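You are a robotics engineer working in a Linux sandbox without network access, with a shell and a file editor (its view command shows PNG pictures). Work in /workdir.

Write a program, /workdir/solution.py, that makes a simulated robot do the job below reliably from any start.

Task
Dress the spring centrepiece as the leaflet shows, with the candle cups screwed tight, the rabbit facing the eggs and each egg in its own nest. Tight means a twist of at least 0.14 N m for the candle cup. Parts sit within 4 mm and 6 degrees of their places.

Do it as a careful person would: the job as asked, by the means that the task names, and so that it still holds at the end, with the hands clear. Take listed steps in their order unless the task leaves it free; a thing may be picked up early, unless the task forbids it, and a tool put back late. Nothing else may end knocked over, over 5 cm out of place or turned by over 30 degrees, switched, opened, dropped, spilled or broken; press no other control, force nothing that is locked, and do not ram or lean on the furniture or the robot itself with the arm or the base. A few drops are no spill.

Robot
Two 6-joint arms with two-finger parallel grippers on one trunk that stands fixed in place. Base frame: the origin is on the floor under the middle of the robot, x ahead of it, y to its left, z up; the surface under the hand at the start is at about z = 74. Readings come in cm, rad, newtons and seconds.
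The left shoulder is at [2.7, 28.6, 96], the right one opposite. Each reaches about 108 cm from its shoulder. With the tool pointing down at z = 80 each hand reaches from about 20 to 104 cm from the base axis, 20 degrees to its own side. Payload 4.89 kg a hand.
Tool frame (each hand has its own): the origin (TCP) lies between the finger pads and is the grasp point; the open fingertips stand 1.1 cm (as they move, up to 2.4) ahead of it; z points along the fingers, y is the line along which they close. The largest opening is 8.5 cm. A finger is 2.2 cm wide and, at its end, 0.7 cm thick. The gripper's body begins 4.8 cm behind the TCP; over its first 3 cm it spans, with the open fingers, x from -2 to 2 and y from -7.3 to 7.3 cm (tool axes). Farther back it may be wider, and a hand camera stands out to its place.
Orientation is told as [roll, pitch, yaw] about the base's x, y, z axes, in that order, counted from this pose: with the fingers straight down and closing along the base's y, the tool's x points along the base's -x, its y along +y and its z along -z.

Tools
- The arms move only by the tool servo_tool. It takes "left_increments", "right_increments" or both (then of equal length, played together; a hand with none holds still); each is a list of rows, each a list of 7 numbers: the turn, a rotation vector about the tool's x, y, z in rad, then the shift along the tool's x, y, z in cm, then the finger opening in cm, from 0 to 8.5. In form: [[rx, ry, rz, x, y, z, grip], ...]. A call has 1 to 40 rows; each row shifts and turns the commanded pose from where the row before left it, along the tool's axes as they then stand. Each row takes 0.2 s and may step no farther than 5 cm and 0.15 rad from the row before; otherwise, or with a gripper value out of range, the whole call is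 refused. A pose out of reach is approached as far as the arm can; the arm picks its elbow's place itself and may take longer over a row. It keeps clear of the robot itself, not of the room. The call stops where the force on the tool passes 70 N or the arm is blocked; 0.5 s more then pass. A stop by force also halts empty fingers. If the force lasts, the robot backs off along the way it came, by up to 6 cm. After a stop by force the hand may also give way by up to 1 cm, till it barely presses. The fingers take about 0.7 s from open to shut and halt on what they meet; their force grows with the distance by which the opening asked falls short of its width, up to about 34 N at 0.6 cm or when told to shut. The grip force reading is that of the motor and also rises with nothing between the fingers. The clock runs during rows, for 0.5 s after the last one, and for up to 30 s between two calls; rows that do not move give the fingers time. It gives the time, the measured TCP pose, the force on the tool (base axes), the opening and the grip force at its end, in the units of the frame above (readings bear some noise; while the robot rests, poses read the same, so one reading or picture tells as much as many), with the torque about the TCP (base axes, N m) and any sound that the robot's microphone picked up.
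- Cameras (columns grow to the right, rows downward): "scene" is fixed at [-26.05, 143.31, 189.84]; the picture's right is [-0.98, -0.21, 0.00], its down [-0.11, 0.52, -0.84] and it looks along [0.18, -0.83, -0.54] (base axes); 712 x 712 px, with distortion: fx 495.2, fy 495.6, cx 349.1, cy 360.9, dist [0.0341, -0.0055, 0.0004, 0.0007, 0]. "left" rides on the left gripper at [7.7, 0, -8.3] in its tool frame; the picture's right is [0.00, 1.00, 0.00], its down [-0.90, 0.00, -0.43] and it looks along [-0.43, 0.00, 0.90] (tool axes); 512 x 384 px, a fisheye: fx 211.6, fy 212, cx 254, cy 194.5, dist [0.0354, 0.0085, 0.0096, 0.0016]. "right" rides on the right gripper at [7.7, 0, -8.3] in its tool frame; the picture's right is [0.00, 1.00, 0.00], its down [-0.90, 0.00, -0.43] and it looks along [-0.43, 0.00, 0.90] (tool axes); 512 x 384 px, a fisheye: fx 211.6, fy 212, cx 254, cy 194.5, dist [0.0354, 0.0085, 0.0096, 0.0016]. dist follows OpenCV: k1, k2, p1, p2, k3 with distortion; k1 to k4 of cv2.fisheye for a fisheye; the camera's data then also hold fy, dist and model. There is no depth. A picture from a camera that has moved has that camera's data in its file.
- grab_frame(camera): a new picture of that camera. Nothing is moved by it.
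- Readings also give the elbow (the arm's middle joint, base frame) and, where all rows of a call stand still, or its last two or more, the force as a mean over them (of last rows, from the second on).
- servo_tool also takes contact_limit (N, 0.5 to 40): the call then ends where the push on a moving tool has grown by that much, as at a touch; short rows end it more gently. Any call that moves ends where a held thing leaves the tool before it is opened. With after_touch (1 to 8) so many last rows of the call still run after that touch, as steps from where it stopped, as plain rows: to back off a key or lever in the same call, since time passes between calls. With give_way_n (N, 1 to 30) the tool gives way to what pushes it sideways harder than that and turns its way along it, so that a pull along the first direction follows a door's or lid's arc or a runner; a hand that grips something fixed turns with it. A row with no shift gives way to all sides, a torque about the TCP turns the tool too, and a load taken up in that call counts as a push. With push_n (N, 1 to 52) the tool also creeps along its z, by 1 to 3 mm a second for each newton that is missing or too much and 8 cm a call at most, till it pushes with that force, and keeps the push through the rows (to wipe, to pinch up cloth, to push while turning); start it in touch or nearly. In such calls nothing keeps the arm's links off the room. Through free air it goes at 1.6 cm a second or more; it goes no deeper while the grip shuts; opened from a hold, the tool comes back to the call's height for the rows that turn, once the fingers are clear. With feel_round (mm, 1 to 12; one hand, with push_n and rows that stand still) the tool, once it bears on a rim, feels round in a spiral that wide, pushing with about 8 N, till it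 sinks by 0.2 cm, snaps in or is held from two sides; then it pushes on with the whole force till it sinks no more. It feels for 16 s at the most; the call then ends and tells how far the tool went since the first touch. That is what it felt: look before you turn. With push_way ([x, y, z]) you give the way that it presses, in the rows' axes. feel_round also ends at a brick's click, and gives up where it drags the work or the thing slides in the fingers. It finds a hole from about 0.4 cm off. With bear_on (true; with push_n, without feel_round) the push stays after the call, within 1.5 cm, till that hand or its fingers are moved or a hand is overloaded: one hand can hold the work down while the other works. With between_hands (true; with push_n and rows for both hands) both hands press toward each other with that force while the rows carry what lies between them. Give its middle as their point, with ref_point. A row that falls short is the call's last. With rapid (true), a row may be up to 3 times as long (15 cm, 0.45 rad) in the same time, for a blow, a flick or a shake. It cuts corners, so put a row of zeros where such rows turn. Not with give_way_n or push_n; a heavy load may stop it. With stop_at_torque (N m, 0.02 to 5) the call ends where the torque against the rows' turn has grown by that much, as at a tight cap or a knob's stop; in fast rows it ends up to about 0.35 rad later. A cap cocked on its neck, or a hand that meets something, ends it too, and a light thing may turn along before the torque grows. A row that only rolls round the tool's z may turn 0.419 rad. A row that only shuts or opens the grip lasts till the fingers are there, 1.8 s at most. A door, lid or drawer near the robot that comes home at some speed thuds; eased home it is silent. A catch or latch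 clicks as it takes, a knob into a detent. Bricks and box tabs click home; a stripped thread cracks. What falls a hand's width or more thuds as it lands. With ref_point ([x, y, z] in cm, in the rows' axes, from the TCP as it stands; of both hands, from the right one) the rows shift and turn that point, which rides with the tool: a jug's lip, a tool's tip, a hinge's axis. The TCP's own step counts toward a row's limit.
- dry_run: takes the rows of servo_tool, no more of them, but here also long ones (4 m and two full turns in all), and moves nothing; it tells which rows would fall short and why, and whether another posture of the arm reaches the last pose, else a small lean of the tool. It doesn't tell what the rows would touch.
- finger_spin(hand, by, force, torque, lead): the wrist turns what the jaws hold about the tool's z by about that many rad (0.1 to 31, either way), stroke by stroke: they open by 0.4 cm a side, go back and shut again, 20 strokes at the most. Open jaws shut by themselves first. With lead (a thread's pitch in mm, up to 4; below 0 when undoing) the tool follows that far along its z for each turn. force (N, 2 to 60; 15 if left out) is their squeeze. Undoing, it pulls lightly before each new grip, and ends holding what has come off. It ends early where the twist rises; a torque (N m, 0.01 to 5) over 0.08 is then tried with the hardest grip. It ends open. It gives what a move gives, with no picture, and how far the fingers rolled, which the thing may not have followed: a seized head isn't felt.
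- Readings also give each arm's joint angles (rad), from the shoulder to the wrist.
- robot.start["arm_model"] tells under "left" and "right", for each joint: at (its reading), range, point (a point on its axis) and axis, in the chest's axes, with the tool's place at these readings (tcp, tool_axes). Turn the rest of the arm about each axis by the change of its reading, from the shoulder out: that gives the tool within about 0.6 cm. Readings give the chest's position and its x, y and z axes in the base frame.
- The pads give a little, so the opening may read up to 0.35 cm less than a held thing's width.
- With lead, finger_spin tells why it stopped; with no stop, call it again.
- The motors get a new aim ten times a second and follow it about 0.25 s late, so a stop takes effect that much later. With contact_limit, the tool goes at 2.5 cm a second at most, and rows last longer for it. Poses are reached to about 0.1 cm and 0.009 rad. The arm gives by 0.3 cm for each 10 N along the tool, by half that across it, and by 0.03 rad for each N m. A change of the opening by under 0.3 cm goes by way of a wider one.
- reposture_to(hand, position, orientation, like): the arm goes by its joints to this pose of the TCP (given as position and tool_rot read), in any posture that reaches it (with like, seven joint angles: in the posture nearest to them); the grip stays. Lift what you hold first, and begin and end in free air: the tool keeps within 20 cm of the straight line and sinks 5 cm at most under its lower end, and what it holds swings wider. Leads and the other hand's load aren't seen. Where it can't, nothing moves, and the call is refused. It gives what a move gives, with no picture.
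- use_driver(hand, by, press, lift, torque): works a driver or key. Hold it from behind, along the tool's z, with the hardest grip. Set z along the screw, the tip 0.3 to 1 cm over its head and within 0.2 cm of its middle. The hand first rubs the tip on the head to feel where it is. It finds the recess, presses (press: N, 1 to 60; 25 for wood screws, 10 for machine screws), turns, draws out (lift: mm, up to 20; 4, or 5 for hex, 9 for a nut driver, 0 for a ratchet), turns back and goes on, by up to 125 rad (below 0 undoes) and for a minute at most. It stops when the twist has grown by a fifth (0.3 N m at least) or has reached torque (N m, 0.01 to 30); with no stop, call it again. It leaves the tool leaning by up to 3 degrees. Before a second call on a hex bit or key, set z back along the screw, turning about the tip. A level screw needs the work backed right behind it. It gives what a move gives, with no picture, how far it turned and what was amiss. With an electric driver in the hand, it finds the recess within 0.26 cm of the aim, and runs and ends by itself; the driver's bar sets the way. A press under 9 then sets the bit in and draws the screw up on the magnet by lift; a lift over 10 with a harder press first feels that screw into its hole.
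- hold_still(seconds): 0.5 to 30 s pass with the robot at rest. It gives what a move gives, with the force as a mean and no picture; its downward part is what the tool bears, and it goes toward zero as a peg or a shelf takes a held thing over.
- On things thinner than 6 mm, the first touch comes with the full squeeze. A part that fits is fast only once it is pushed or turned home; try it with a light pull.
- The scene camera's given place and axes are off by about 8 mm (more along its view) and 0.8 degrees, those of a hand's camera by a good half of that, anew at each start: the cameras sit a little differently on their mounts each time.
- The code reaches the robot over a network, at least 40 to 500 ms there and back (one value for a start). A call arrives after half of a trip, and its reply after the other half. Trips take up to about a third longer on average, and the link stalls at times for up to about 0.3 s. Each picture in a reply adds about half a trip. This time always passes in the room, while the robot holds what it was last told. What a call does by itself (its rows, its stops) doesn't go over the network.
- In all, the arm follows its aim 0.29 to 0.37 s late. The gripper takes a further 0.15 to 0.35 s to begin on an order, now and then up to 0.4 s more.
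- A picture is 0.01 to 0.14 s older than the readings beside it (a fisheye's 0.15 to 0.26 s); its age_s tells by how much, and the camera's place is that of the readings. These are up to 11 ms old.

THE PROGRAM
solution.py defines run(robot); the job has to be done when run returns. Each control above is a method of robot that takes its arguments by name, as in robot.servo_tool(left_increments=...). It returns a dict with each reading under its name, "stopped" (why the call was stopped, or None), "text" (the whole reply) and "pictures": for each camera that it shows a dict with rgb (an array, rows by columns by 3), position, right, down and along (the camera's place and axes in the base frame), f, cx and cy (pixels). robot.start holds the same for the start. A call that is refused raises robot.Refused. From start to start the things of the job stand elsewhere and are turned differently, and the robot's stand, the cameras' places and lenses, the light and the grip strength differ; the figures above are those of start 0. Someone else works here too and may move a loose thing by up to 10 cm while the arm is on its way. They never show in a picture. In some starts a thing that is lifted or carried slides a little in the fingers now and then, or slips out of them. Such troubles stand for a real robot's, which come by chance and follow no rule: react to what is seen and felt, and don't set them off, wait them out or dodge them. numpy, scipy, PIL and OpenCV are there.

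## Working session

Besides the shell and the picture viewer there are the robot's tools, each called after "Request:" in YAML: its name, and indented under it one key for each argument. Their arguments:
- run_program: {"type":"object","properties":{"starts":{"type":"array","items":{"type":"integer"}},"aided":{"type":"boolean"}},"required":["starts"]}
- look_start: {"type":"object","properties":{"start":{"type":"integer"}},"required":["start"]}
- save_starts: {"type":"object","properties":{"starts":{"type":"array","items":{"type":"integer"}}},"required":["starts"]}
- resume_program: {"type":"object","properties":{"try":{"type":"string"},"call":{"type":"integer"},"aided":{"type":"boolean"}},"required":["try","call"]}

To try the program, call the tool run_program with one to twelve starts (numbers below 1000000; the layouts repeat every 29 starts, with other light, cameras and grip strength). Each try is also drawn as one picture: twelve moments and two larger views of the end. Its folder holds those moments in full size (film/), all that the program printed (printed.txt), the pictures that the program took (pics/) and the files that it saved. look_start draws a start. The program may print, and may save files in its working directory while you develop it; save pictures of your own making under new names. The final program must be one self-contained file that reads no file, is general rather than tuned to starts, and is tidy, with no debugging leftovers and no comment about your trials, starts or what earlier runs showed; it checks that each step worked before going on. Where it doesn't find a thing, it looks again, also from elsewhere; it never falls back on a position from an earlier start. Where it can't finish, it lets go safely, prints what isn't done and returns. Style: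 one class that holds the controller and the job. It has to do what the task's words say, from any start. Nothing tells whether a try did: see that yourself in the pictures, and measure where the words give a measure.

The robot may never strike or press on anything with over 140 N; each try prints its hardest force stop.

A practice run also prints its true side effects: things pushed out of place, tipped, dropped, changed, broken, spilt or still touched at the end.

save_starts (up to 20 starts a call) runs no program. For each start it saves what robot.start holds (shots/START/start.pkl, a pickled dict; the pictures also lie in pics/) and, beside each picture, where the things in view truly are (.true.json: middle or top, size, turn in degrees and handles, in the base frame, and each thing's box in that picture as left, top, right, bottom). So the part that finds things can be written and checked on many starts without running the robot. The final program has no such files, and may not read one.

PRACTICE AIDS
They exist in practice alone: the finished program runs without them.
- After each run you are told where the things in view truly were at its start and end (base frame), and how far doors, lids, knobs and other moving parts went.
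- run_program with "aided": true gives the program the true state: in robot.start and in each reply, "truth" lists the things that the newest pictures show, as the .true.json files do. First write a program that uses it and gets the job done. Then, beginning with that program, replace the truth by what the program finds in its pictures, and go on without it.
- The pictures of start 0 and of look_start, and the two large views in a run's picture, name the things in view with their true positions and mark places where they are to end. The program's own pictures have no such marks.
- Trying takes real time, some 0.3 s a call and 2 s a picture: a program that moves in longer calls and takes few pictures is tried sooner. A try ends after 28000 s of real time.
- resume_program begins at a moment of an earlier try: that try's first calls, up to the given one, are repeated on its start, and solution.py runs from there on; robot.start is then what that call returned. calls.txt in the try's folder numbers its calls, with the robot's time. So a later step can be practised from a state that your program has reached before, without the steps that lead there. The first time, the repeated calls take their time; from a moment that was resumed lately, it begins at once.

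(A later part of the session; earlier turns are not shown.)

View /workdir/runs/033_start210/film.png

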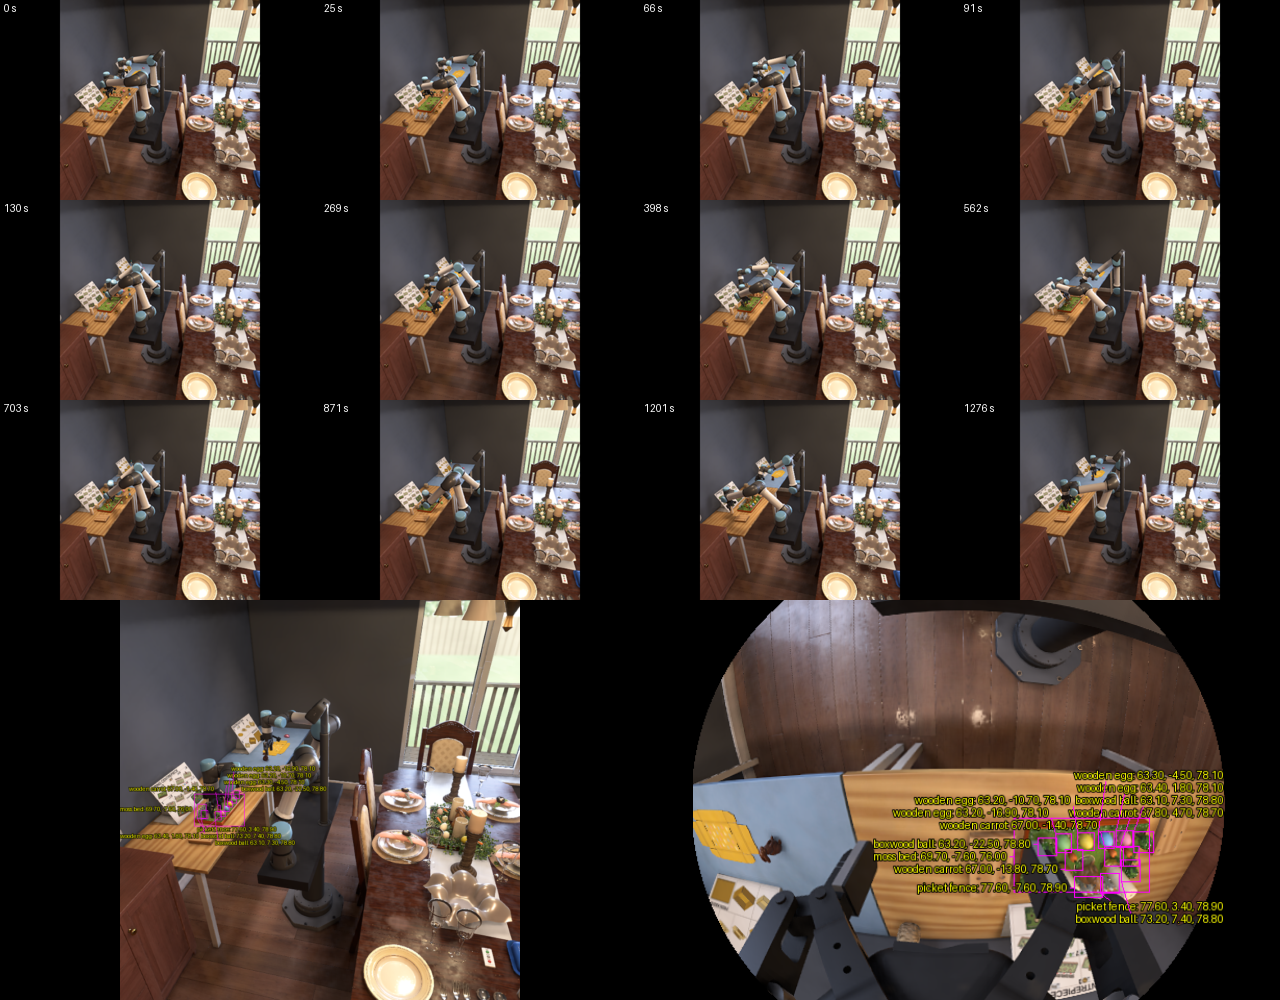

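```bash
cd /workdir && cat src/a_head.py src/b_shapes.py src/b_things.py
```

```text
"""Dress the spring centrepiece as its leaflet shows.

Both hand cameras are calibrated on the ringed holes of the moss bed. Every part is found by fitting its outline to
the pictures, taken with a grasp that is planned for reach and clearance, looked at in the fingers, set down by
touch and looked at once more in its place. Lengths are in cm, angles in rad, forces in N.
"""
import itertools
from types import SimpleNamespace as Record

import cv2
import numpy as np
from numpy.linalg import inv
from scipy.optimize import least_squares, linear_sum_assignment
from scipy.spatial import ConvexHull, cKDTree
from scipy.spatial.distance import cdist
from scipy.spatial.transform import Rotation

UP = np.array([0.0, 0.0, 1.0])
DOWN = np.diag([-1.0, 1.0, -1.0])
HANDS = ("left", "right")
SIDE = {"left": 1, "right": -1}
OTHER = {"left": "right", "right": "left"}


# ---------------------------------------------------------------- geometry

def unit(v):
    v = np.asarray(v, float)
    return v / (np.linalg.norm(v, axis=-1, keepdims=True) + 1e-12)


def turn(vector):
    return cv2.Rodrigues(np.asarray(vector, float))[0]


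def turn_vector(matrix):
    return Rotation.from_matrix(matrix).as_rotvec()


def yawed(angle):
    return turn(UP * angle)


def wrapped(angle):
    return (angle + np.pi) % (2 * np.pi) - np.pi


def swing(a, b):
    """The shortest turn from direction a to direction b, as a rotation vector."""
    normal = np.cross(a, b)
    return unit(normal) * np.arctan2(np.linalg.norm(normal), np.dot(a, b))


def frame(place, axes=None):
    pose = np.eye(4)
    pose[:3, 3] = place
    if axes is not None:
        pose[:3, :3] = axes
    return pose


def carried(pose, points):
    return np.asarray(points, float) @ pose[:3, :3].T + pose[:3, 3]


def shifted(pose, by):
    return frame(by) @ pose


def nudged(pose, step):
    """The pose shifted and turned in its own axes."""
    return pose @ frame(step[:3], turn(step[3:6]))


def pointing(place, yaw=0.0, pitch=0.0):
    """A tool pose with the fingers down, pitched about their closing line and then yawed."""
    return frame(place, yawed(yaw) @ turn([0, pitch, 0]) @ DOWN)


def heading(pose):
    return np.arctan2(pose[1, 0], pose[0, 0])


def lean(pose):
    return np.arccos(np.clip(pose[2, 2], -1, 1))


def twist(a, b):
    return np.linalg.norm(turn_vector(a[:3, :3].T @ b[:3, :3]))


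def gap(a, b):
    return np.linalg.norm(a[:3, 3] - b[:3, 3])


def grid(*axes):
    return np.stack(np.meshgrid(*axes, indexing="ij"), -1)


def lathe(profile, n=32):
    """Points on a body of revolution about z; the profile lists (radius, height)."""
    a = np.arange(n) * 2 * np.pi / n
    return np.vstack([np.c_[r * np.cos(a), r * np.sin(a), np.full(n, z)] for r, z in profile])


def ovoid(centre, radii, pitch=0.0):
    ball = lathe([(np.sin(a), np.cos(a)) for a in np.linspace(0, np.pi, 13)], 20)
    return (ball * radii) @ turn([0, pitch, 0]).T + centre


def block(x, y, z):
    return grid(x, y, z).reshape(-1, 3).astype(float)


def inside(polygon, points, margin=0.0):
    edge = np.roll(polygon, -1, 0) - polygon
    out = unit(np.c_[edge[:, 1], -edge[:, 0]])
    return (points @ out.T - (polygon * out).sum(1)).max(1) < margin


# ---------------------------------------------------------------- the bed and the hand

BED_TOP = 2.83
RINGS = np.array([(a, side * b, radius) for side in (1, -1) for a, b, radius in [
    (7.88, 15.2, 0.52), (7.88, 6.8, 0.52), (7.88, 4.2, 0.52), (3.49, 14.9, 0.62), (-6.6, 14.9, 0.62),
    (-2.0, 12.2, 0.84), (-2.81, 6.25, 0.84), (-6.6, 9.39, 1.93), (-6.6, 3.12, 1.93)]] + [(2.18, 0, 3.08)])


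def fingertip(width):
    """How far the fingertips stand ahead of the TCP at this opening."""
    return np.sqrt(5.7 ** 2 - (width / 2 - 0.55) ** 2) - 3.25


def gripper_pieces(width):
    """Convex pieces of the gripper that its own camera can see, in the tool frame."""
    tip, y = fingertip(width), width / 2
    pieces = [block([-2.1, 2.1], np.linspace(-2.6, 2.6, 5), [-4.8, -8])]
    for s in (1, -1):
        knuckle = block([-1.6, 1.6], [s * y, s * (y + 2.3)], [tip - 3.9, tip - 5])
        pieces.append(np.vstack([block([-1.15, 1.15], [s * y, s * (y + 0.8)], [tip]),
                                 block([-1.15, 1.15], [s * y, s * (y + 1.5)], [tip - 1.2, tip - 4.2])]))
        pieces.append(np.vstack([knuckle, block([-2, 2], s * np.linspace(1.5, 7.3, 4), [-6.8])]))
        pieces.append(block([-2, 2], s * np.linspace(1.5, 7.5, 4), [-6.8, -9.5]))
    return pieces


# ---------------------------------------------------------------- the things

# Shades of each material from dark to light, as they look when the table's wood has its middle shade.
TINTS = {
    "wood": [(120, 82, 50), (197, 145, 93), (252, 205, 145)],
    "moss": [(75, 90, 35), (135, 153, 65), (190, 205, 100)],
    "paper": [(150, 135, 125), (215, 205, 205), (250, 250, 250)],
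    "paint": [(135, 112, 96), (211, 200, 200), (250, 245, 245)],
    "wax": [(140, 108, 82), (238, 212, 188), (255, 250, 235)],
    "brass": [(75, 52, 20), (150, 105, 35), (249, 200, 92), (250, 250, 190), (245, 250, 250)],
    "fur": [(62, 38, 22), (112, 70, 40), (160, 108, 72)],
    "turf": [(70, 66, 42), (139, 133, 99), (138, 160, 115), (66, 78, 50)],
    "bark": [(42, 30, 16), (70, 44, 25), (120, 80, 54)],
    "box": [(28, 36, 16), (62, 82, 30), (100, 130, 68)],
    "leaf": [(45, 54, 20), (100, 105, 41)],
    "carrot": [(115, 48, 16), (190, 95, 42), (250, 150, 85)],
    "twine": [(85, 65, 45), (165, 130, 92)],
    "pink": [(160, 78, 70), (255, 171, 191)],
    "blue": [(85, 95, 100), (140, 185, 232)],
    "yellow": [(170, 120, 27), (250, 222, 96)],
    "green": [(115, 125, 62), (182, 231, 154)],
}


def skin(pieces, step):
    """Points about a step apart on the faces of these convex pieces."""
    points = []
    for piece in pieces:
        faces = ConvexHull(piece).equations
        nodes = block(*[np.linspace(a, b, int((b - a) / step) + 2) for a, b in zip(piece.min(0), piece.max(0))])
        out = nodes @ faces[:, :3].T + faces[:, 3]
        near = np.abs(out.max(1)) < 0.55 * step
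        points.append((nodes - faces[out.argmax(1), :3] * out.max(1)[:, None])[near])
    return np.vstack(points)


def grasps(point, width, backs, tilts, yaws=(0,), skews=(0,), spare=1.0, cost=0.0, blind=0.0):
    """Ways to grip a thing at a point: the TCP stays back from it, and the tool tilts either way from the thing's axis.

    blind is the added cost of the tilts that bring the camera over the thing's top, from where its foot is hidden.
    """
    return [Record(tool=nudged(pointing(point, yaw, np.radians(tilt)), [0, 0, -back, 0, 0, skew]), point=point,
                   width=width, opening=width + spare, cost=cost + abs(back - backs[0]) + abs(skew) + blind * (0 < tilt < 80))
            for yaw, back, skew, tilt in itertools.product(yaws, backs, skews, sorted({*tilts, *np.negative(tilts)}))]


def make_kind(name, pieces, tints, core, holds=(), turns=24, rims=(), roam=1.2, rests=(), racked=0.0, seat=0.0,
              mouth=BED_TOP, wobble=0.02, play=(0.34, 0.08), crisp=1.0):
    """A kind of thing: convex pieces about its lowest point, with z up as it stands in the bed.

    core is a point well inside its main colour, and roam how far that colour's peak may lie from it. turns tells
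    how many turns about z look alike, rims are the rings (radius, height) seen inside its outline from above and
    from below, rests the ways in which it may lie. Its lowest point waits at the height racked, meets its place at
    mouth and ends at seat. wobble is how far a fitted lean may be off, and play how far it may seem shifted and
    turned when it sits in its place. crisp is below 1 if its outline shows less clearly than most.
    """
    corners = np.vstack(pieces)
    middle = (corners.min(0) + corners.max(0)) / 2
    radius = np.linalg.norm(corners - middle, axis=1).max()
    return Record(name=name, pieces=pieces, tints=tints, core=np.array(core, float), holds=holds, turns=turns,
                  rims=[[lathe([ring]) for ring in rings] for rings in rims], roam=roam, rests=[turn(rest) for rest in rests],
                  racked=racked, seat=seat, mouth=mouth, wobble=wobble, play=np.array(play), crisp=crisp, middle=middle,
                  radius=radius, corners=corners, cloud=skin(pieces, max(0.6, radius / 28)))


def rabbit_pieces():
    pair = lambda x, y, z, radii, pitch: [ovoid([x, s * y, z], radii, pitch) for s in (1, -1)]
    body = [lathe([(2.73, 0), (2.73, 1.17)]), ovoid([-0.94, 0, 3.61], [2.73, 2.21, 2.48]),
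            ovoid([0.22, 0, 5.91], [1.67, 1.62, 2.42], 0.1), ovoid([-3.64, 0, 2.42], [0.61, 0.64, 0.66]),
            *pair(-1.12, 1.64, 2.88, [1.92, 1.11, 1.62], 0.05), *pair(1.78, 0.73, 4.68, [0.45, 0.37, 1.37], -0.25)]
    head = [ovoid([0.74, 0, 8.34], [1.79, 1.42, 1.59]), ovoid([2.0, 0, 8.18], [0.89, 0.75, 0.72]),
            *pair(-1.41, 0.92, 8.68, [1.93, 0.47, 0.7], -0.26)]
    return body + [carried(frame([0, -0.08, 0], yawed(0.34)), piece) for piece in head]


def fence_pieces():
    picket = np.vstack([block([-0.4, 0.4], [-0.6, 0.6], [1.6, 6.65]), block([-0.4, 0.4], [0], [7.4])])
    return ([picket + [0, y, 0] for y in (-4.2, -2.1, 0, 2.1, 4.2)]
            + [block([-0.22, 0.22], [-4.95, 4.95], [z, z + 0.8]) for z in (2.5, 5.0)]
            + [lathe([(0.32, 0), (0.32, 1.7)], 12) + [0, y, 0] for y in (-4.2, 4.2)])


def leaflet_pieces():
    side = lambda corners: np.array([(x, y, z) for x, z in corners for y in np.linspace(-20.8, 20.8, 3)])
    return [side([(0, 0), (0.3, 0), (15.1, 26.2), (15.4, 26.2)]), side([(0.3, 0), (7.5, 12.5), (18.8, 0)])]


def candle(name, height):
    holds = (grasps([0, 0, height - 2.5], 4.0, (0, 1.2), TILTS + (90,))
             + grasps([0, 0, 2.5], 4.0, (1.2,), (90, 120, 135), cost=1.0))
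    return make_kind(name, [lathe([(2.0, 0), (2.0, height)])], ["wax"], [0, 0, height / 2], holds, roam=2.0,
                     rests=[LYING, [0, 0.8, 0]], seat=4.67, mouth=6.15)


def egg(colour):
    profile = [(0.57, 0), (1.04, 0.3), (1.47, 0.8), (1.63, 1.4), (1.68, 2), (1.63, 2.6), (1.48, 3.2), (1.22, 3.8),
               (0.87, 4.3), (0.38, 4.6), (0.05, 4.7)]
    holds = (grasps([0, 0, 2.1], 3.35, (1.65, 1.3), TILTS + (90, 115))
             + grasps([0, 0, 2.2], 3.55, (1.5,), (70, 90, 110), skews=(0.5, -0.5)))
    return make_kind(colour + " egg", [lathe(profile)], [colour], [0, 0, 2.2], holds, rests=[[0, 1.74, 0], [0, 1.0, 0]],
                     seat=1.7, wobble=0.25, play=(0.45, 0.12))


LYING, TILTS = [0, np.pi / 2, 0], (0, 15, 30, 45, 57, 70)
TALL, SHORT = candle("tall candle", 10.5), candle("short candle", 7.0)
GREEN, YELLOW, BLUE, PINK = (egg(colour) for colour in ("green", "yellow", "blue", "pink"))
BALL = make_kind("boxwood ball", [ovoid([0, 0, 5.8], 1.85), lathe([(0.4, 0), (0.4, 4.2)], 12)], ["box", "bark"], [0, 0, 5.8],
                 grasps([0, 0, 5.8], 3.6, (1.2, 1.55), (0, 20, 35, 45, 55, 70, 90, 120), blind=0.6)
                 + grasps([0, 0, 5.8], 3.6, (1.4,), (70, 90), skews=(0.6, -0.6))
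                 + grasps([0, 0, 5.8], 3.6, (1.8,), (90,), skews=(0, 0.3, -0.3), spare=0.7, cost=3.0)
                 + grasps([0, 0, 2.6], 0.8, (1.5, 1.95), (90,), spare=0.7, cost=1.5)
                 + grasps([0, 0, 1.2], 0.8, (1.5,), (115, 135), cost=3.0),
                 roam=0.8, rests=[[0, tilt, 0] for tilt in (1.57, 0.75, 1.3, 1.85, 2.35)], racked=0.8, seat=1.0,
                 play=(0.45, 0.09))
CARROT = make_kind("carrot", [lathe([(0.3, 0), (0.69, 2), (0.85, 3.5), (0.91, 4.4), (0.78, 5.0)], 16),
                              lathe([(0.25, 5), (0.58, 7.35)], 12)], ["carrot", "leaf"], [0, 0, 3.7],
                   grasps([0, 0, 4.3], 1.8, (1.1, 1.9, 2.15), TILTS + (90,)), rests=[[0, 1.42, 0]], racked=0.8, seat=1.0)
CUP = make_kind("candle cup", [lathe([(2.4, 1.35), (2.53, 1.6), (2.53, 3.2)]), lathe([(1.45, 0), (1.45, 0.4), (0.8, 1.35)])],
                ["brass"], [0, 0, 2.2],
                grasps([0, 0, 2.4], 5.0, (0.45, 1.2), TILTS) + grasps([0, 0, 1.75], 5.0, (1.5,), (135, 147)),
                rims=[[(2.53, 3.2), (2.13, 3.1), (2.13, 1.77)], [(1.45, 0), (0.38, 0)]], roam=1.6,
                rests=[[0, 0.9, 0], LYING], seat=3.33, mouth=4.1, wobble=0.04, play=(0.4, 0.12), crisp=0.82)
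RABBIT = make_kind("rabbit", rabbit_pieces(), ["fur", "turf"], [-0.4, 0, 4.8],
                   grasps([0.6, 0, 6.2], 3.35, (1.2,), (0, 15, 30, 45), (0, np.pi), spare=2.4)
                   + grasps([-0.7, 0, 4.3], 5.8, (1.4,), (30, 45, 60, 90), (np.pi / 2, -np.pi / 2), spare=1.8, cost=2.0)
                   + grasps([0, 0, 0.6], 5.45, (1.3,), (90, 110), (1.1, 1.57, 2.0), cost=3.0),
                   turns=1, roam=2.0, rests=[[1.64, 0.52, 0], [-1.65, 0.36, 0], [0.94, -1.28, 0], LYING], seat=2.03,
                   play=(0.34, 0.055))
FENCE = make_kind("fence", fence_pieces(), ["paint"], [0, 0, 4.5],
                  grasps([0, 0, 5.5], 0.8, (0.5, 1.5), (0, 15, 30, 45), (np.pi / 2,), spare=1.2)
                  + grasps([0, 2.1, 5.5], 0.8, (0.8,), (0, 15), (np.pi / 2, -np.pi / 2), spare=1.2, cost=1.0)
                  + grasps([0, 2.4, 4.5], 5.8, (1.6,), (90,), skews=(np.pi / 2, -np.pi / 2)),
                  turns=2, roam=3.6, rests=[[0, tilt, 0] for tilt in (1.57, 0.5, 1.2, 1.95)], racked=1.0, seat=1.2)
SPOOL = make_kind("spool", [lathe([(3.2, 0), (4.0, 1.2), (4.0, 5.8), (3.2, 7.0)])], ["twine"], [0, 0, 3.5], roam=2.0,
                  crisp=0.8)
LEAFLET = make_kind("leaflet", leaflet_pieces(), ["paper"], [3, 0, 4], turns=1)

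# The leaflet's steps in their order: what goes where on the bed (ahead of its middle, to the left) and facing how.
STEPS = [(CUP, 2.4, -7.8, 0), (CUP, 2.4, 7.8, 0),
         (FENCE, 7.88, -11, 0), (FENCE, 7.88, 0, 0), (FENCE, 7.88, 11, 0),
         (RABBIT, 2.18, 0, np.pi),
         (CARROT, -2.0, 12.2, 0), (CARROT, -2.81, 6.25, 0), (CARROT, -2.81, -6.25, 0), (CARROT, -2.0, -12.2, 0),
         (BALL, 3.49, 14.9, 0), (BALL, 3.49, -14.9, 0), (BALL, -6.6, 14.9, 0), (BALL, -6.6, -14.9, 0),
         (GREEN, -6.6, -9.39, 0), (YELLOW, -6.6, -3.12, 0), (BLUE, -6.6, 3.12, 0), (PINK, -6.6, 9.39, 0),
         (SHORT, 2.4, -7.8, 0), (TALL, 2.4, 7.8, 0)]
STOCK = [(SPOOL, 1), (CARROT, 4), (BALL, 4), (GREEN, 1), (YELLOW, 1), (BLUE, 1), (PINK, 1), (FENCE, 3), (RABBIT, 1),
         (TALL, 1), (SHORT, 1), (CUP, 2)]
```

```bash
cd /workdir && cat src/c_cam.py src/d_fit.py
```

```text
# ---------------------------------------------------------------- pictures

TONE_SPREAD = np.float32([0.16, 0.08, 0.08])


def project(view, points):
    """Pixel of each point in a fisheye picture."""
    d = (np.asarray(points, float) - view.pose[:3, 3]) @ view.pose[:3, :3]
    r = np.hypot(d[..., 0], d[..., 1]) + 1e-9
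    t = np.minimum(np.arctan2(r, d[..., 2]), 1.5)
    t2, k = t * t, view.dist
    scale = t * (1 + t2 * (k[0] + t2 * (k[1] + t2 * (k[2] + t2 * k[3])))) / r
    return view.centre + view.focal * d[..., :2] * scale[..., None]


def sample(image, pixels):
    """Bilinear samples of an image, zero outside it."""
    flat = np.asarray(pixels, np.float32).reshape(-1, 2)
    padded = np.zeros((1024 * (len(flat) // 1024 + 1), 2), np.float32)
    padded[:len(flat)] = flat
    out = cv2.remap(image, padded.reshape(-1, 1024, 2), None, cv2.INTER_LINEAR)
    return out.reshape((-1,) + image.shape[2:])[:len(flat)].reshape(np.shape(pixels)[:-1] + image.shape[2:])


def silhouette(view, pieces, grow=0):
    """Mask of the pixels that these convex point sets cover."""
    mask = np.zeros(view.rgb.shape[:2], np.uint8)
    for piece in pieces:
        hull = cv2.convexHull(project(view, piece).astype(np.float32))
        cv2.fillConvexPoly(mask, np.round(hull * 8).astype(np.int32), 1, shift=3)
    if grow:
        mask = cv2.dilate(mask, cv2.getStructuringElement(cv2.MORPH_ELLIPSE, (2 * grow + 1,) * 2))
    return mask > 0


def tones(rgb):
    """Log brightness and two log colour ratios: their steps don't depend on exposure or colour cast."""
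    r, g, b = np.moveaxis(np.log(np.asarray(rgb, np.float32) + 25), -1, 0)
    return np.stack([(r + 2 * g + b) / 4, 2.0 * (r - g), 1.2 * (g - b)], -1)


def make_view(picture, hand, mount, cast, grippers):
    """A picture with its camera, the pixels that no gripper covers and its tones without the camera's colour cast.

    The given cast is refined on the table's wood, if enough of that is in sight.
    """
    tool = grippers[hand][0]
    view = Record(hand=hand, tool=tool, pose=tool @ mount, picture=picture, grippers=grippers, maps={},
                  rgb=picture["rgb"], dist=picture["dist"], centre=np.array([picture["cx"], picture["cy"]]),
                  focal=np.array([picture["f"], picture["fy"]]))
    rows, columns = view.rgb.shape[:2]
    free = np.linalg.norm(grid(np.arange(rows), np.arange(columns))[..., ::-1] - view.centre, axis=2) < 0.48 * columns
    free[[0, 1, -2, -1]] = False
    pieces = [carried(pose, piece) for pose, width in grippers.values() for piece in gripper_pieces(width)]
    ahead = [piece for piece in pieces if (unit(piece - view.pose[:3, 3]) @ view.pose[:3, 2]).max() > 0.3]
    view.free = (free & ~silhouette(view, ahead, 2)).astype(np.uint8)
    view.tones = tones(cv2.GaussianBlur(view.rgb.astype(np.float32), (0, 0), 0.6))
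    off = (view.tones - tones(TINTS["wood"][1]))[::2, ::2][view.free[::2, ::2] > 0]
    woody = off[(np.abs(off - cast * [0, 1, 1]) < [0.7, 0.16, 0.14]).all(1)]
    view.cast = np.median(woody, 0) if len(woody) > 600 else cast
    view.tones -= view.cast * [0.8, 1, 1]
    return view


def sees(view, points):
    return sample(view.free, project(view, points)) > 0


def nearness(view, tint):
    """For each pixel, how near its tones come to the shades of a material."""
    if tint not in view.maps:
        shades = tones(TINTS[tint]) / TONE_SPREAD
        pixels = view.tones / TONE_SPREAD
        least = np.inf
        for a, b in zip(shades, shades[1:]):
            along = (pixels - a) @ unit(b - a).astype(np.float32)
            past = along - np.clip(along, 0, np.linalg.norm(b - a))
            least = np.minimum(least, np.square(pixels - a) @ np.ones(3, np.float32) - along ** 2 + past ** 2)
        view.maps[tint] = ((1 + least / 4) ** -3).astype(np.float16)
    return view.maps[tint].astype(np.float32)


def likeness(view, tints):
    """For each pixel, from 0 to 255: whether it shows one of these materials rather than table or moss."""
    key = tuple(tints)
    if key not in view.maps:
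        own = np.max([nearness(view, tint) for tint in tints], 0)
        view.maps[key] = (255 * own / (own + nearness(view, "wood") + nearness(view, "moss") + 0.04)).astype(np.uint8)
    return view.maps[key]


def peak_offset(a, b, c):
    """Where the parabola through three samples peaks, from the middle one."""
    return np.clip(0.5 * (a - c) / np.minimum(a - 2 * b + c, -1e-6), -1, 1)


def find_rings(view, bed, reach, sweep):
    """The bed's cream rings near a guess of its pose: their numbers and pixels, and the pose that they suggest."""
    res = 12
    half = np.array([12.0, 19.0]) + reach + 18 * sweep
    flat = grid(*[np.arange(-h, h, 1 / res) for h in half], [BED_TOP])[:, :, 0]
    pixels = project(view, carried(bed, flat))
    light = sample(view.rgb.astype(np.float32) @ np.float32([1, 0, 1]), pixels)
    seen = sample(view.free, pixels).astype(np.float32)
    maps = {}
    for radius in set(RINGS[:, 2]):
        n = int((radius + 0.35) * res)
        d = np.linalg.norm(grid(*[np.arange(-n, n + 1) / res] * 2), axis=2)
        ring = np.exp(-0.5 * ((d - radius) / 0.13) ** 2).astype(np.float32)
        match = np.pad(cv2.matchTemplate(light, ring, cv2.TM_CCOEFF_NORMED), n)
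        maps[radius] = np.maximum(match, 0) * (cv2.blur(seen, (2 * n + 1,) * 2) > 0.97)
    broad = {radius: cv2.dilate(m, np.ones((3, 3))) for radius, m in maps.items()}
    shifts = grid(*[np.arange(-reach, reach + 0.01, 0.15)] * 2).reshape(-1, 2)
    best = (-1.0, 0.0, None)
    for angle in np.arange(-sweep, sweep + 0.001, 0.012):
        spots = RINGS[:, :2] @ yawed(angle)[:2, :2].T + half
        total = sum(sample(broad[r], ((spot + shifts) * res)[:, ::-1]) ** 2 for spot, r in zip(spots, RINGS[:, 2]))
        if total.max() > best[0]:
            best = (total.max(), angle, shifts[total.argmax()])
    moved = frame([*best[2], 0], yawed(best[1]))
    numbers, found = [], []
    for k, (a, b, radius) in enumerate(RINGS):
        i, j = np.round((carried(moved, [a, b, 0])[:2] + half) * res).astype(int)
        window = maps[radius][i - 5:i + 6, j - 5:j + 6]
        u, v = np.unravel_index(window.argmax(), window.shape)
        if window[u, v] > 0.55 and 0 < u < 10 and 0 < v < 10 and window[u - 1:u + 2, v - 1:v + 2].min() > 0:
            spot = [i - 5 + u + peak_offset(*window[u - 1:u + 2, v]), j - 5 + v + peak_offset(*window[u, v - 1:v + 2])]
            numbers.append(k)
            found.append([*(np.array(spot) / res - half), BED_TOP])
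    return Record(numbers=numbers, pixels=project(view, carried(bed, np.reshape(found, (-1, 3)))), bed=bed @ moved)


def ring_errors(view, rings, bed):
    spots = np.c_[RINGS[rings.numbers, :2], np.full(len(rings.numbers), BED_TOP)]
    return (project(view, carried(bed, spots)) - rings.pixels).ravel()


def fit_bed(bed, sightings):
    """The pose of the bed near this one that suits the rings seen in some pictures best."""
    moved = lambda p: nudged(bed, [p[0], p[1], 0, 0, 0, p[2] / 12])
    errors = lambda p: np.concatenate([10 * p] + [ring_errors(view, rings, moved(p)) for view, rings in sightings])
    return moved(least_squares(errors, np.zeros(3), loss="soft_l1", f_scale=0.5).x)


def find_bed(view, height):
    """Rings of the largest green patch in the picture."""
    flat = grid(np.arange(20, 120, 0.5), np.arange(-70, 70, 0.5), [height + BED_TOP])[:, :, 0]
    r, g, b = sample(view.rgb, project(view, flat)).transpose(2, 0, 1)
    green = ((g > 0.98 * r) & (g > 1.3 * b + 5) & sees(view, flat)).astype(np.uint8)
    count, labels, stats, _ = cv2.connectedComponentsWithStats(cv2.morphologyEx(green, cv2.MORPH_OPEN, np.ones((3, 3))))
    if count < 2:
        return None
    patch = flat[labels == 1 + stats[1:, cv2.CC_STAT_AREA].argmax()][:, :2]
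    centre, size, angle = cv2.minAreaRect(patch.astype(np.float32))
    angle = np.radians(angle) + (np.pi / 2 if size[0] > size[1] else 0)
    options = [find_rings(view, frame([*centre, height], yawed(angle + k)), 5.0, 0.12) for k in (0, np.pi)]
    best = max(options, key=lambda rings: len(rings.numbers))
    return best if len(best.numbers) >= 8 else None


def calibrate(views, mounts, bed, reach, sweep):
    """The cameras' mounts and the bed's pose that best explain the rings, and how many fit in each camera."""
    sightings = [(view, find_rings(view, bed, reach, sweep)) for view in views]
    sightings = [(view, rings) for view, rings in sightings if len(rings.numbers) > 3]
    slack = np.array([1, 1, 1, 0.02, 0.02, 0.02] * 2 + [3, 3, 0.1, 0.1])

    def unpack(p):
        return ({hand: nudged(mounts[hand], p[6 * i:6 * i + 6]) for i, hand in enumerate(HANDS)},
                nudged(bed, [*p[12:15], 0, 0, p[15]]))

    def errors(p):
        tried, pose = unpack(p)
        for view, _ in sightings:
            view.pose = view.tool @ tried[view.hand]
        return np.concatenate([0.3 * p / slack] + [ring_errors(view, rings, pose) for view, rings in sightings])

    solved = least_squares(errors, np.zeros(16), loss="soft_l1", f_scale=0.3, x_scale=slack).x
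    fitting = np.linalg.norm(errors(solved)[16:].reshape(-1, 2), axis=1) < 1.0
    hands = np.array([view.hand for view, rings in sightings for _ in rings.numbers], str)
    return (*unpack(solved), [fitting[hands == hand].sum() for hand in HANDS])


# ---------------------------------------------------------------- outlines

NOTHING = np.zeros((0, 4))


def outline(kind, pose, eye, step=0.3):
    """Points on a thing's outline as seen from the eye, and the outline's normals, in the base frame."""
    eye = (eye - pose[:3, 3]) @ pose[:3, :3]
    depth = np.linalg.norm(kind.middle - eye)
    look = (kind.middle - eye) / depth
    across = unit(np.cross(look, [0.31, 0.57, 0.76]))
    plane = np.array([across, np.cross(look, across)]).T
    flatten = lambda p: (p - eye) @ plane * depth / np.maximum((p - eye) @ look, 1.0)[:, None]
    rims = kind.rims and kind.rims[int(eye[2] < kind.middle[2])]
    hulls, ends, owners = [], [], []
    for i, piece in enumerate(kind.pieces + rims):
        flat = flatten(piece)
        order = cv2.convexHull(flat.astype(np.float32), returnPoints=False)[:, 0]
        hulls.append(flat[order])
        loop = piece[np.append(order, order[0])]
        run = np.append(0, np.cumsum(np.linalg.norm(np.diff(flat[np.append(order, order[0])], axis=0), axis=1)))
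        n = max(4, int(run[-1] / step))
        at = np.interp((np.arange(n) + 0.5) * run[-1] / n, run, np.arange(len(run)))
        ends.append(np.c_[loop[at.astype(int)], loop[at.astype(int) + 1], at % 1])
        owners += [i] * n
    ends, owners = np.vstack(ends), np.array(owners)
    a, b = ends[:, :3], ends[:, 3:6]
    points = a + (b - a) * ends[:, 6:]
    flat, keep = flatten(points), np.ones(len(points), bool)
    for i, hull in enumerate(hulls[:len(kind.pieces)]):
        keep &= (owners == i) | (owners >= len(kind.pieces)) | ~inside(hull, flat, 0.05)
    if rims:
        keep &= (owners < len(hulls) - 1) | inside(hulls[-2], flat, -0.12)
    return carried(pose, points[keep]), unit(np.cross(b - eye, a - eye))[keep] @ pose[:3, :3].T


def hidden(eye, points, spheres):
    """Which of the points lie behind any of the spheres (x, y, z, radius)."""
    rays, to = unit(points - eye), spheres[:, :3] - eye
    far = np.linalg.norm(to, axis=1) + 1e-6
    axis = unit(rays.mean(0))
    cone = np.arccos(np.clip((rays @ axis).min(), -1, 1)) + np.arcsin(np.minimum(spheres[:, 3] / far, 1))
    near = to @ axis > far * np.cos(np.minimum(cone, np.pi))
    along = rays @ to[near].T
    return ((far[near] ** 2 - along ** 2 < spheres[near, 3] ** 2) & (along > 0)
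            & (along < np.linalg.norm(points - eye, axis=1)[:, None] - 0.8)).any(1)


def facing(eye, points, normal):
    """How large a flat patch looks from the eye: the cosine of its slant over its distance."""
    ray = eye - points.mean(0)
    return ray @ normal / (ray @ ray)


def find_edges(view, kind, points, normals, reach):
    """For each outline point: how far out along its normal the picture has an edge, how clear it is, and px per cm."""
    pixels = project(view, points)
    way = (project(view, points + 0.02 * normals) - pixels) / 0.02
    scale = np.linalg.norm(way, axis=1) + 1e-6
    span = max(2.0, reach * np.median(scale))
    t = np.arange(-int(2 * span) - 5, int(2 * span) + 4) / 2
    lines = pixels[:, None] + t[:, None] * unit(way)[:, None]
    line = sample(view.tones, lines)
    jump = np.linalg.norm(line[:, 6:] - line[:, 2:-4], axis=2)
    own = 0.35 + 0.65 * np.minimum(sample(likeness(view, kind.tints), lines)[:, 1:-7] / 130, 1)
    t = t[4:-2]
    peak = (jump[:, 1:-1] >= jump[:, 2:]) & (jump[:, 1:-1] > jump[:, :-2])
    merit = np.sqrt(jump[:, 1:-1]) * peak * own * np.exp(-0.5 * (t[1:-1] / span * 1.3) ** 2)
    rows, k = np.arange(len(points)), merit.argmax(1)
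    a, b, c = (jump[rows, k + i] for i in range(3))
    clear = np.clip((b - 0.03) / 0.12, 0, 1) * (merit.max(1) > 0) * own[rows, k]
    return (t[k + 1] + 0.5 * peak_offset(a, b, c)) / scale, clear, scale


def draw_to_edges(kind, pose, views, slack, blockers, floor, reaches, axes):
    """Move an outline onto the edges in the pictures, looking for them within each of the reaches in turn."""
    moved = np.zeros(6)
    for reach in reaches:
        middle = carried(pose, kind.middle)
        normal, pull = np.diag(1 / np.square(slack)), -moved / np.square(slack)
        hits = shown = merit = 0.0
        for view in views:
            eye = view.pose[:3, 3]
            points, normals = outline(kind, pose, eye, max(0.3, kind.radius / 25))
            visible = sees(view, points) & (points[:, 2] > floor) & ~hidden(eye, points, blockers)
            if visible.sum() < 6:
                continue
            out, clear, scale = find_edges(view, kind, points[visible], normals[visible], reach)
            rows = np.c_[normals @ axes, np.cross(points - middle, normals) @ axes][visible]
            noise = np.hypot(0.5 / scale, 0.06 + kind.radius / 300)
            weight = clear / (1 + (out / np.maximum(noise, 0.5 * reach)) ** 2) ** 2 / noise ** 2 / 3
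            normal, pull = normal + rows.T @ (rows * weight[:, None]), pull + rows.T @ (weight * out)
            matched = clear * np.exp(-0.5 * (out / (1.5 * noise)) ** 2)
            hits, shown = hits + matched.sum() / len(points), shown + visible.mean()
            merit += (matched - 0.3).sum()
        step = np.linalg.solve(normal, pull)
        moved += step
        pose = frame(middle + axes @ step[:3], turn(axes @ step[3:])) @ shifted(pose, -middle)
    return Record(pose=pose, score=hits / max(shown, 0.4) / kind.crisp, shown=shown, merit=merit, views=views)


def fit(kind, pose, views, slack, blockers=NOTHING, floor=-np.inf, reach=0.8, axes=np.eye(3)):
    """Fit a thing's outline to pictures. slack: how far it may shift along the axes and turn about them."""
    reaches = [reach] + [r for r in (1.2, 0.8, 0.5, 0.3, 0.2, 0.15) if kind.radius / 60 < r < reach]
    fits = [draw_to_edges(kind, pose, views, slack, blockers, floor, reaches, axes)]
    if kind.rims:
        # Rings inside one another can settle a wall's thickness off, so start again all round.
        fits += [draw_to_edges(kind, shifted(fits[0].pose, by), views, slack, blockers, floor, (0.25, 0.2, 0.15), axes)
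                 for by in lathe([(0.38, 0)], 6)]
    found = max(fits, key=lambda found: found.merit)
    if kind.turns == 24:
        axis = found.pose[:3, 2]
        spin = np.arctan2(axis[1], axis[0]) if lean(found.pose) > 0.15 else 0.0
        found.pose = frame(found.pose[:3, 3], turn(swing(UP, axis)) @ yawed(spin))
    return found


def insight(kind, pose, eye, blockers):
    """What a picture from the eye would tell about the place of a thing's foot and its turn, as an information matrix."""
    points, normals = outline(kind, pose, eye, 0.5)
    rows = np.c_[normals, np.cross(points - pose[:3, 3], normals)][~hidden(eye, points, blockers)]
    return rows.T @ rows / (0.01 + (np.linalg.norm(eye - pose[:3, 3]) / 250) ** 2)


def doubt(information):
    """How unsure the place of a thing's foot and its lean remain, given this information."""
    return np.sqrt(np.diag(inv(information + np.diag([2.0] * 3 + [40.0] * 3))) @ [1, 1, 1, 4, 4, 0])


def is_absent(kind, pose, views, blockers, floor):
    """Whether the pictures plainly show a thing's spot without the thing."""
    found = draw_to_edges(kind, pose, views, [0.5, 0.5, 0.2, 0.03, 0.03, 0.1], blockers, floor, (0.6, 0.3, 0.2), np.eye(3))
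    return found.shown > 0.45 and found.score < 0.3


def sweep(kind, pose, views, shifts, band):
    """The shift at which the outline best parts the thing's colours from others: that contrast, and the pose."""
    total = np.zeros(len(shifts))
    for view in views:
        points, normals = outline(kind, pose, view.pose[:3, 3], max(0.5, kind.radius / 12))
        visible = sees(view, points)
        if visible.sum() > 5:
            pixels = project(view, points[visible])
            slopes = project(view, points[visible, None] + np.eye(3)) - pixels[:, None]
            out = band * np.einsum("nk,nkp->np", normals[visible], slopes)
            pixels = (pixels + np.tensordot(shifts, slopes, (1, 1))).astype(np.float32)
            inner, outer = (sample(likeness(view, kind.tints), pixels + s * out.astype(np.float32)) for s in (-1, 1))
            total += (inner.sum(1) - 0.8 * outer.sum(1)) / 255
    return total.max(), shifted(pose, shifts[total.argmax()])


def best_views(views, point, count):
    """The nearest views that have this point in the picture."""
    around = point + 1.5 * np.vstack([np.eye(3), -np.eye(3)])
    rank = lambda view: np.linalg.norm(view.pose[:3, 3] - point) / (sees(view, around).mean() + 0.01)
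    return [view for view in sorted(views, key=rank)[:count] if sees(view, around).any()]
```

```bash
cd /workdir && cat src/e_find.py src/f_arm.py
```

```text
# ---------------------------------------------------------------- finding things

def evidence(views, spots, blur=0.7):
    """A function that tells, for each spot, how well the pictures agree that a material is there."""
    pixels = [project(view, spots).astype(np.float32) for view in views]
    weights = [(sample(view.free, p) * (40 / np.linalg.norm(spots - view.pose[:3, 3], axis=-1)) ** 3).astype(np.float32)
               for view, p in zip(views, pixels)]
    sigmas = [blur * view.focal[0] / (view.pose[2, 3] - spots[..., 2].mean()) for view in views]
    return lambda picture: sum(w * sample(cv2.GaussianBlur(picture(view).astype(np.float32), (0, 0), sigma), p)
                               for view, p, w, sigma in zip(views, pixels, weights, sigmas)) / (sum(weights) + 0.1)


def find_table(views, height):
    """The lowest and the highest corner of the wooden table top."""
    spots = grid(np.arange(10, 135, 0.5), np.arange(-100, 100, 0.5), [height])[:, :, 0]
    wood = evidence(views, spots, 0.3)(lambda view: nearness(view, "wood")) > 0.15
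    _, labels, stats, _ = cv2.connectedComponentsWithStats(
        cv2.morphologyEx(wood.astype(np.uint8), cv2.MORPH_OPEN, np.ones((5, 5))))
    patch = spots[np.isin(labels, 1 + np.flatnonzero(stats[1:, cv2.CC_STAT_AREA] > 600))]
    return (patch.min(0), patch.max(0)) if len(patch) else None


def find_leaflet(views, bed):
    """The leaflet's stand, which faces the robot from behind the bed."""
    shifts, fits = block([0], np.arange(-14, 14, 0.8), [0]), []
    for distance in np.arange(11, 30, 1.0):
        _, pose = sweep(LEAFLET, frame(bed[:3, 3] + [distance, 0, 0]), views, shifts, 1.0)
        fits.append(fit(LEAFLET, pose, views, [2, 2, 0.01, 0.001, 0.001, 0.1], reach=2.0))
    return max(fits, key=lambda found: found.merit)


def over_table(view, table, leaflet):
    """Mask of the pixels that show the table top or what is on it, without the leaflet."""
    if "table" not in view.maps:
        corners = block(*np.transpose(table)[:2], table[0][2:])[[0, 1, 3, 2, 0]]
        border = np.vstack([np.linspace(a, b, 40) for a, b in zip(corners, corners[1:])])
        mask = cv2.fillPoly(np.zeros_like(view.free), [np.round(project(view, border)).astype(np.int32)], 1)
        slices = [np.clip(piece, [-99, y, 0], [99, y + 4, 99]) for piece in LEAFLET.pieces for y in np.arange(-21, 21, 4)]
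        view.maps["table"] = mask * view.free * ~silhouette(view, [carried(leaflet, piece) for piece in slices], 2)
    return view.maps["table"]


def postures(kind, fallen):
    """The turns in which a thing may be found: standing, or lying in any of its ways."""
    yaws = np.arange(24) * np.pi / 12
    standing = [yawed(yaw) for yaw in yaws[:24 // kind.turns]]
    return standing + [yawed(yaw) @ rest for rest in kind.rests for yaw in yaws if fallen]


def spins(kind):
    """Turns about its own axis from which to start fitting a thing that may have twisted."""
    return [0, -0.35, 0.35] if kind.turns == 1 else [0]


def end_for_end(kind, pose):
    return pose @ frame(2 * kind.middle[2] * UP, DOWN)


def floor_for(kind, pose, height):
    """The height below which a thing is hidden, where it stands in a hole."""
    return height + BED_TOP if lean(pose) < 0.15 and (kind.racked or pose[2, 3] > height + 0.6) else -np.inf


def refit(kind, pose, views, height, blockers, reach=0.8):
    """Fit a thing that is at rest, making use of the table or the rack where it stands on one."""
    floor = floor_for(kind, pose, height)
    if lean(pose) < 0.15 and abs(pose[2, 3] - height - kind.racked) < 0.6:
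        pose = frame([*pose[:2, 3], height + kind.racked], yawed(heading(pose)))
        tilting = 0.02 if kind.racked else 0.001
        return fit(kind, pose, views, [2, 2, 0.01, tilting, tilting, 0.5], blockers, floor, reach)
    return fit(kind, pose, views, [2, 2, 0.5, 0.2, 0.2, 0.5], blockers, floor, reach)


def along_bark(core, views):
    """The pose of a boxwood ball with this core in which its stem lies best along a streak of bark."""
    axes = np.vstack([lathe([(np.sin(a), np.cos(a))], int(50 * np.sin(a)) + 1) for a in np.linspace(0, 3.1, 26)])
    stems = core - axes[:, None] * np.arange(2.3, 5.7, 0.4)[:, None]
    total = 0.0
    for view in views:
        beside = 0.8 * unit(np.cross(axes[:, None], stems - view.pose[:3, 3]))
        on, *off = (sample(likeness(view, ["bark"]) * view.free, project(view, stems + s * beside)) for s in (0, 1, -1))
        total += np.sqrt(np.maximum(on / 255 - np.maximum(*off) / 255, 0).sum(1))
    axes = turn(swing(UP, axes[np.argmax(total)]))
    return frame(core - axes @ BALL.core, axes)


def recognise(kind, spot, fallen, views, height, blockers):
    """The best fit of a thing whose core lies near the spot: first roughly, then about the core that was found."""
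    views = best_views(views, spot, 3)
    best = Record(pose=frame(spot - kind.core), score=0.0, shown=0.0, merit=0.0, views=views)
    for roam, offset in ((kind.roam, 0.0), (0.4, 0.13)):
        step = max(0.4, roam / 7)
        across = np.arange(-roam, roam + 0.01, step)
        trials = []
        for axes in yawed(offset) @ postures(kind, fallen):
            pose = frame(spot - axes @ kind.core, axes)
            foot = carried(pose, kind.corners)[:, 2].min() - height
            levels = (0, 0.9, 1.8, 2.7) if fallen else (kind.racked,)
            levels = [level - foot for level in levels if abs(level - foot) < roam + (0.6 if fallen else 2.5)]
            if levels:
                trials.append(sweep(kind, pose, views, block(across, across, levels), max(0.3, 0.6 * step)))
        trials.sort(key=lambda trial: -trial[0])
        for contrast, pose in trials[:3] + [trial for trial in trials[3:] if lean(trial[1]) < 0.15][:1]:
            found = refit(kind, pose, views, height, blockers, 2.5 * step) if contrast > 2 else best
            best = found if found.merit > best.merit else best
        spot = carried(best.pose, kind.core)
        if not 0.3 < best.score < 0.78 or len(trials) == 1:
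            break
    if best.score > 0.3 and lean(best.pose) > 0.8:
        best = max(best, refit(kind, end_for_end(kind, best.pose), views, height, blockers), key=lambda found: found.merit)
    if kind is BALL and 0.2 < best.score < 0.78:
        found = refit(kind, along_bark(carried(best.pose, kind.core), views), views, height, blockers)
        best = found if found.merit > best.merit else best
    if fallen and kind is CUP and best.score < 0.78:
        # Brass hardly stands out from the wood by its colour, so its edges have to tell how a cup lies.
        starts = [(end_for_end(kind, frame([*spot[:2], height + level])), reach)
                  for level in (0, BED_TOP) for reach in (0.8, 1.6)]
        starts += [(frame(spot - axes @ kind.core, axes), 0.8) for axes in postures(kind, True)[1:25:2] if best.score > 0.35]
        found = max((refit(kind, pose, views, height, blockers, reach) for pose, reach in starts), key=lambda found: found.merit)
        best = found if found.score > max(best.score, 0.72 if lean(found.pose) > 2 else 0.62) else best
    return best


def as_blockers(things):
    """Spheres that stand for these things where they may hide something."""
    clouds = [np.c_[carried(thing.pose, thing.kind.cloud), np.full(len(thing.kind.cloud), 0.45)] for thing in things]
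    return np.vstack([NOTHING] + clouds)


def is_filled(point, things):
    """Whether the point lies inside any of these things."""
    return any((ConvexHull(piece).equations @ inv(thing.pose) @ np.append(point, 1)).max() < 0
               for thing in things if gap(thing.pose, frame(point)) < 2 * thing.kind.radius for piece in thing.kind.pieces)


def disentangled(kind, found, other, height, blockers):
    """Where a fit runs through another one, the best fit to what the pictures show beside that one."""
    if cdist(carried(found.pose, kind.cloud), carried(other.pose, kind.cloud)).min() > 0.4:
        return found
    pieces = [carried(other.pose, piece) for piece in kind.pieces]
    views = [Record(**{**vars(view), "free": view.free * ~silhouette(view, pieces, 2)}) for view in found.views]
    starts = [frame(carried(found.pose, kind.core) - axes @ kind.core, axes) for axes in postures(kind, True)]
    fresh = max((refit(kind, pose, views, height, blockers) for pose in starts), key=lambda trial: trial.merit)
    return fresh if fresh.merit > refit(kind, found.pose, views, height, blockers).merit + 10 else found


def search(kind, count, fallen, views, spots, strength, height, known):
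    """The best fits of up to count things of a kind, tried where its colour is strongest and no known thing is."""
    blockers = as_blockers(known)
    taken = cKDTree(np.vstack([blockers[:, :3], -UP] + [carried(thing.pose, thing.kind.core) for thing in known]))
    spots, strength = spots[strength > 0.15], strength[strength > 0.15]
    strength[taken.query(spots, distance_upper_bound=1.6)[0] < 1.5] = 0
    fits = []
    for tries in range(count + 14):
        if not strength.any() or sum(found.score > 0.68 for found in fits) >= count and tries > count:
            break
        spot = spots[strength.argmax()]
        found = recognise(kind, spot, fallen, views, height, blockers)
        strength[np.linalg.norm((spots - spot)[:, :2], axis=1) < 2.5] = 0
        core, cloud = carried(found.pose, kind.core), carried(found.pose, kind.cloud)
        plain = found.score > 0.5 and found.shown > 0.7
        if plain and np.mean(taken.query(cloud)[0] < 0.6) < 0.45 and not is_filled(core, known):
            footprint = cKDTree(cloud[:, :2])
            strength[footprint.query(spots[:, :2], distance_upper_bound=1.6)[0] < 1.5] = 0
            rivals = [other for other in fits if np.linalg.norm(carried(other.pose, kind.core) - core) < 2.5]
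            fits = [other for other in fits if all(other is not rival for rival in rivals)]
            fits.append(max(rivals + [found], key=lambda found: found.merit))
    fits = sorted(fits, key=lambda found: -found.score)[:count]
    for i, j in itertools.permutations(reversed(range(len(fits))), 2):
        fits[i] = disentangled(kind, fits[i], fits[j], height, blockers)
    return fits


def candle_top(kind, pose):
    """Points on the top of a candle, clear of its edge."""
    disc = block(*[np.arange(-1.35, 1.36, 0.15)] * 2, [2 * kind.middle[2]])
    return carried(pose, disc[np.hypot(disc[:, 0], disc[:, 1]) < 1.4])


def mottle(view, points):
    """How far the brightness at these points of a face strays from smooth shading."""
    pixels = project(view, points)
    u, v = (pixels - pixels.mean(0)).T
    light, smooth = sample(view.tones[..., 0], pixels), np.c_[np.ones(len(u)), u, v, u * u, u * v, v * v]
    return np.std(light - smooth @ np.linalg.lstsq(smooth, light, rcond=None)[0])


# ---------------------------------------------------------------- reach

def arm_geometry(start, hand):
    """Link lengths of an arm, from the robot's own model of it."""
    model = start["arm_model"][hand]
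    joints = np.array(model["point"]) + start["chest position"]
    side, tool_z = np.array(model["axis"][1]), np.array(model["tool_axes"][2])
    wrist_axis = np.array(model["axis"][5])
    wrist = abs((joints[6] - joints[5]) @ wrist_axis)
    centre = joints[6] - tool_z * ((joints[6] - joints[5]) @ tool_z)
    upper, fore = (np.linalg.norm(np.cross(joints[b] - joints[a], side)) for a, b in ((1, 3), (3, 4)))
    return Record(root=np.r_[joints[0, :2], joints[1, 2]], offset=(centre - joints[0]) @ side, upper=upper, fore=fore,
                  wrist=wrist, tool=(np.array(model["tcp"]) + start["chest position"] - centre) @ tool_z)


def posture(arm, poses):
    """The elbow-up posture for each tool pose: whether it suits the joints and the other shoulder, and its links."""
    poses = np.asarray(poses)
    z = poses[..., :3, 2]
    centre = poses[..., :3, 3] - arm.tool * z
    w = centre - arm.root
    radius = np.hypot(w[..., 0], w[..., 1])
    azimuth = np.arctan2(w[..., 1], w[..., 0]) - np.arcsin(np.clip(arm.offset / radius, -1, 1))
    out = np.stack([np.cos(azimuth), np.sin(azimuth), 0 * azimuth], -1)
    side = np.cross(UP, out)
    link = unit(np.cross(z, side))
    q = w - arm.wrist * link
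    ahead = (q * out).sum(-1)
    span = np.hypot(ahead, q[..., 2])
    roll = np.arctan2(-(poses[..., :3, 1] * link).sum(-1), -(poses[..., :3, 0] * link).sum(-1))
    rise = np.arctan2(q[..., 2], ahead) + np.arccos(np.clip(
        (span ** 2 + arm.upper ** 2 - arm.fore ** 2) / (2 * span * arm.upper), -1, 1))
    fold = np.arccos(np.clip((span ** 2 - arm.upper ** 2 - arm.fore ** 2) / (2 * arm.upper * arm.fore), -1, 1))
    bend = np.pi / 2 - rise + fold + np.arctan2(link[..., 2], (link * out).sum(-1))
    fine = ((span > 24) & (span < arm.upper + arm.fore - 0.9) & (ahead > 14) & (bend < 4.68) & (np.abs(roll) < 2.9)
            & (np.abs((z * side).sum(-1)) < 0.9) & (np.hypot(w[..., 0], centre[..., 1] + arm.root[1]) > 31))
    elbow = arm.root + arm.upper * (np.cos(rise)[..., None] * out + np.sin(rise)[..., None] * UP)
    first = arm.root + q - arm.offset * side
    joints = ([centre, centre - arm.wrist * link] + [first + k * (elbow - first) for k in (0, 0.2, 0.4, 0.6, 0.8, 1)]
              + [elbow + k * (arm.root - elbow) + arm.offset * side for k in (0, 0.22, 0.44)])
    return Record(fine=fine, span=span, roll=roll, yaw=azimuth + roll, joints=np.stack(joints, -2))


def between(arm, a, b, step=3.5, turn_step=0.12):
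    """Poses from a (left out) to b on a straight line, rolling the way that the wrist allows."""
    tilts = [swing(-UP, pose[:3, 2]) for pose in (a, b)]
    yaws = []
    for pose, tilt in zip((a, b), tilts):
        near = posture(arm, pose).yaw
        yaws.append(near + wrapped(heading(turn(-tilt) @ pose[:3, :3] @ DOWN) - near))
    turning = np.linalg.norm(tilts[1] - tilts[0]) + abs(yaws[1] - yaws[0])
    n = int(max(1, np.ceil(gap(a, b) / step), np.ceil(turning / turn_step)))
    mix = lambda u, v, k: u + (v - u) * k / n
    return [frame(mix(a[:3, 3], b[:3, 3], k), turn(mix(*tilts, k)) @ yawed(mix(*yaws, k)) @ DOWN)
            for k in range(1, n + 1)]
```

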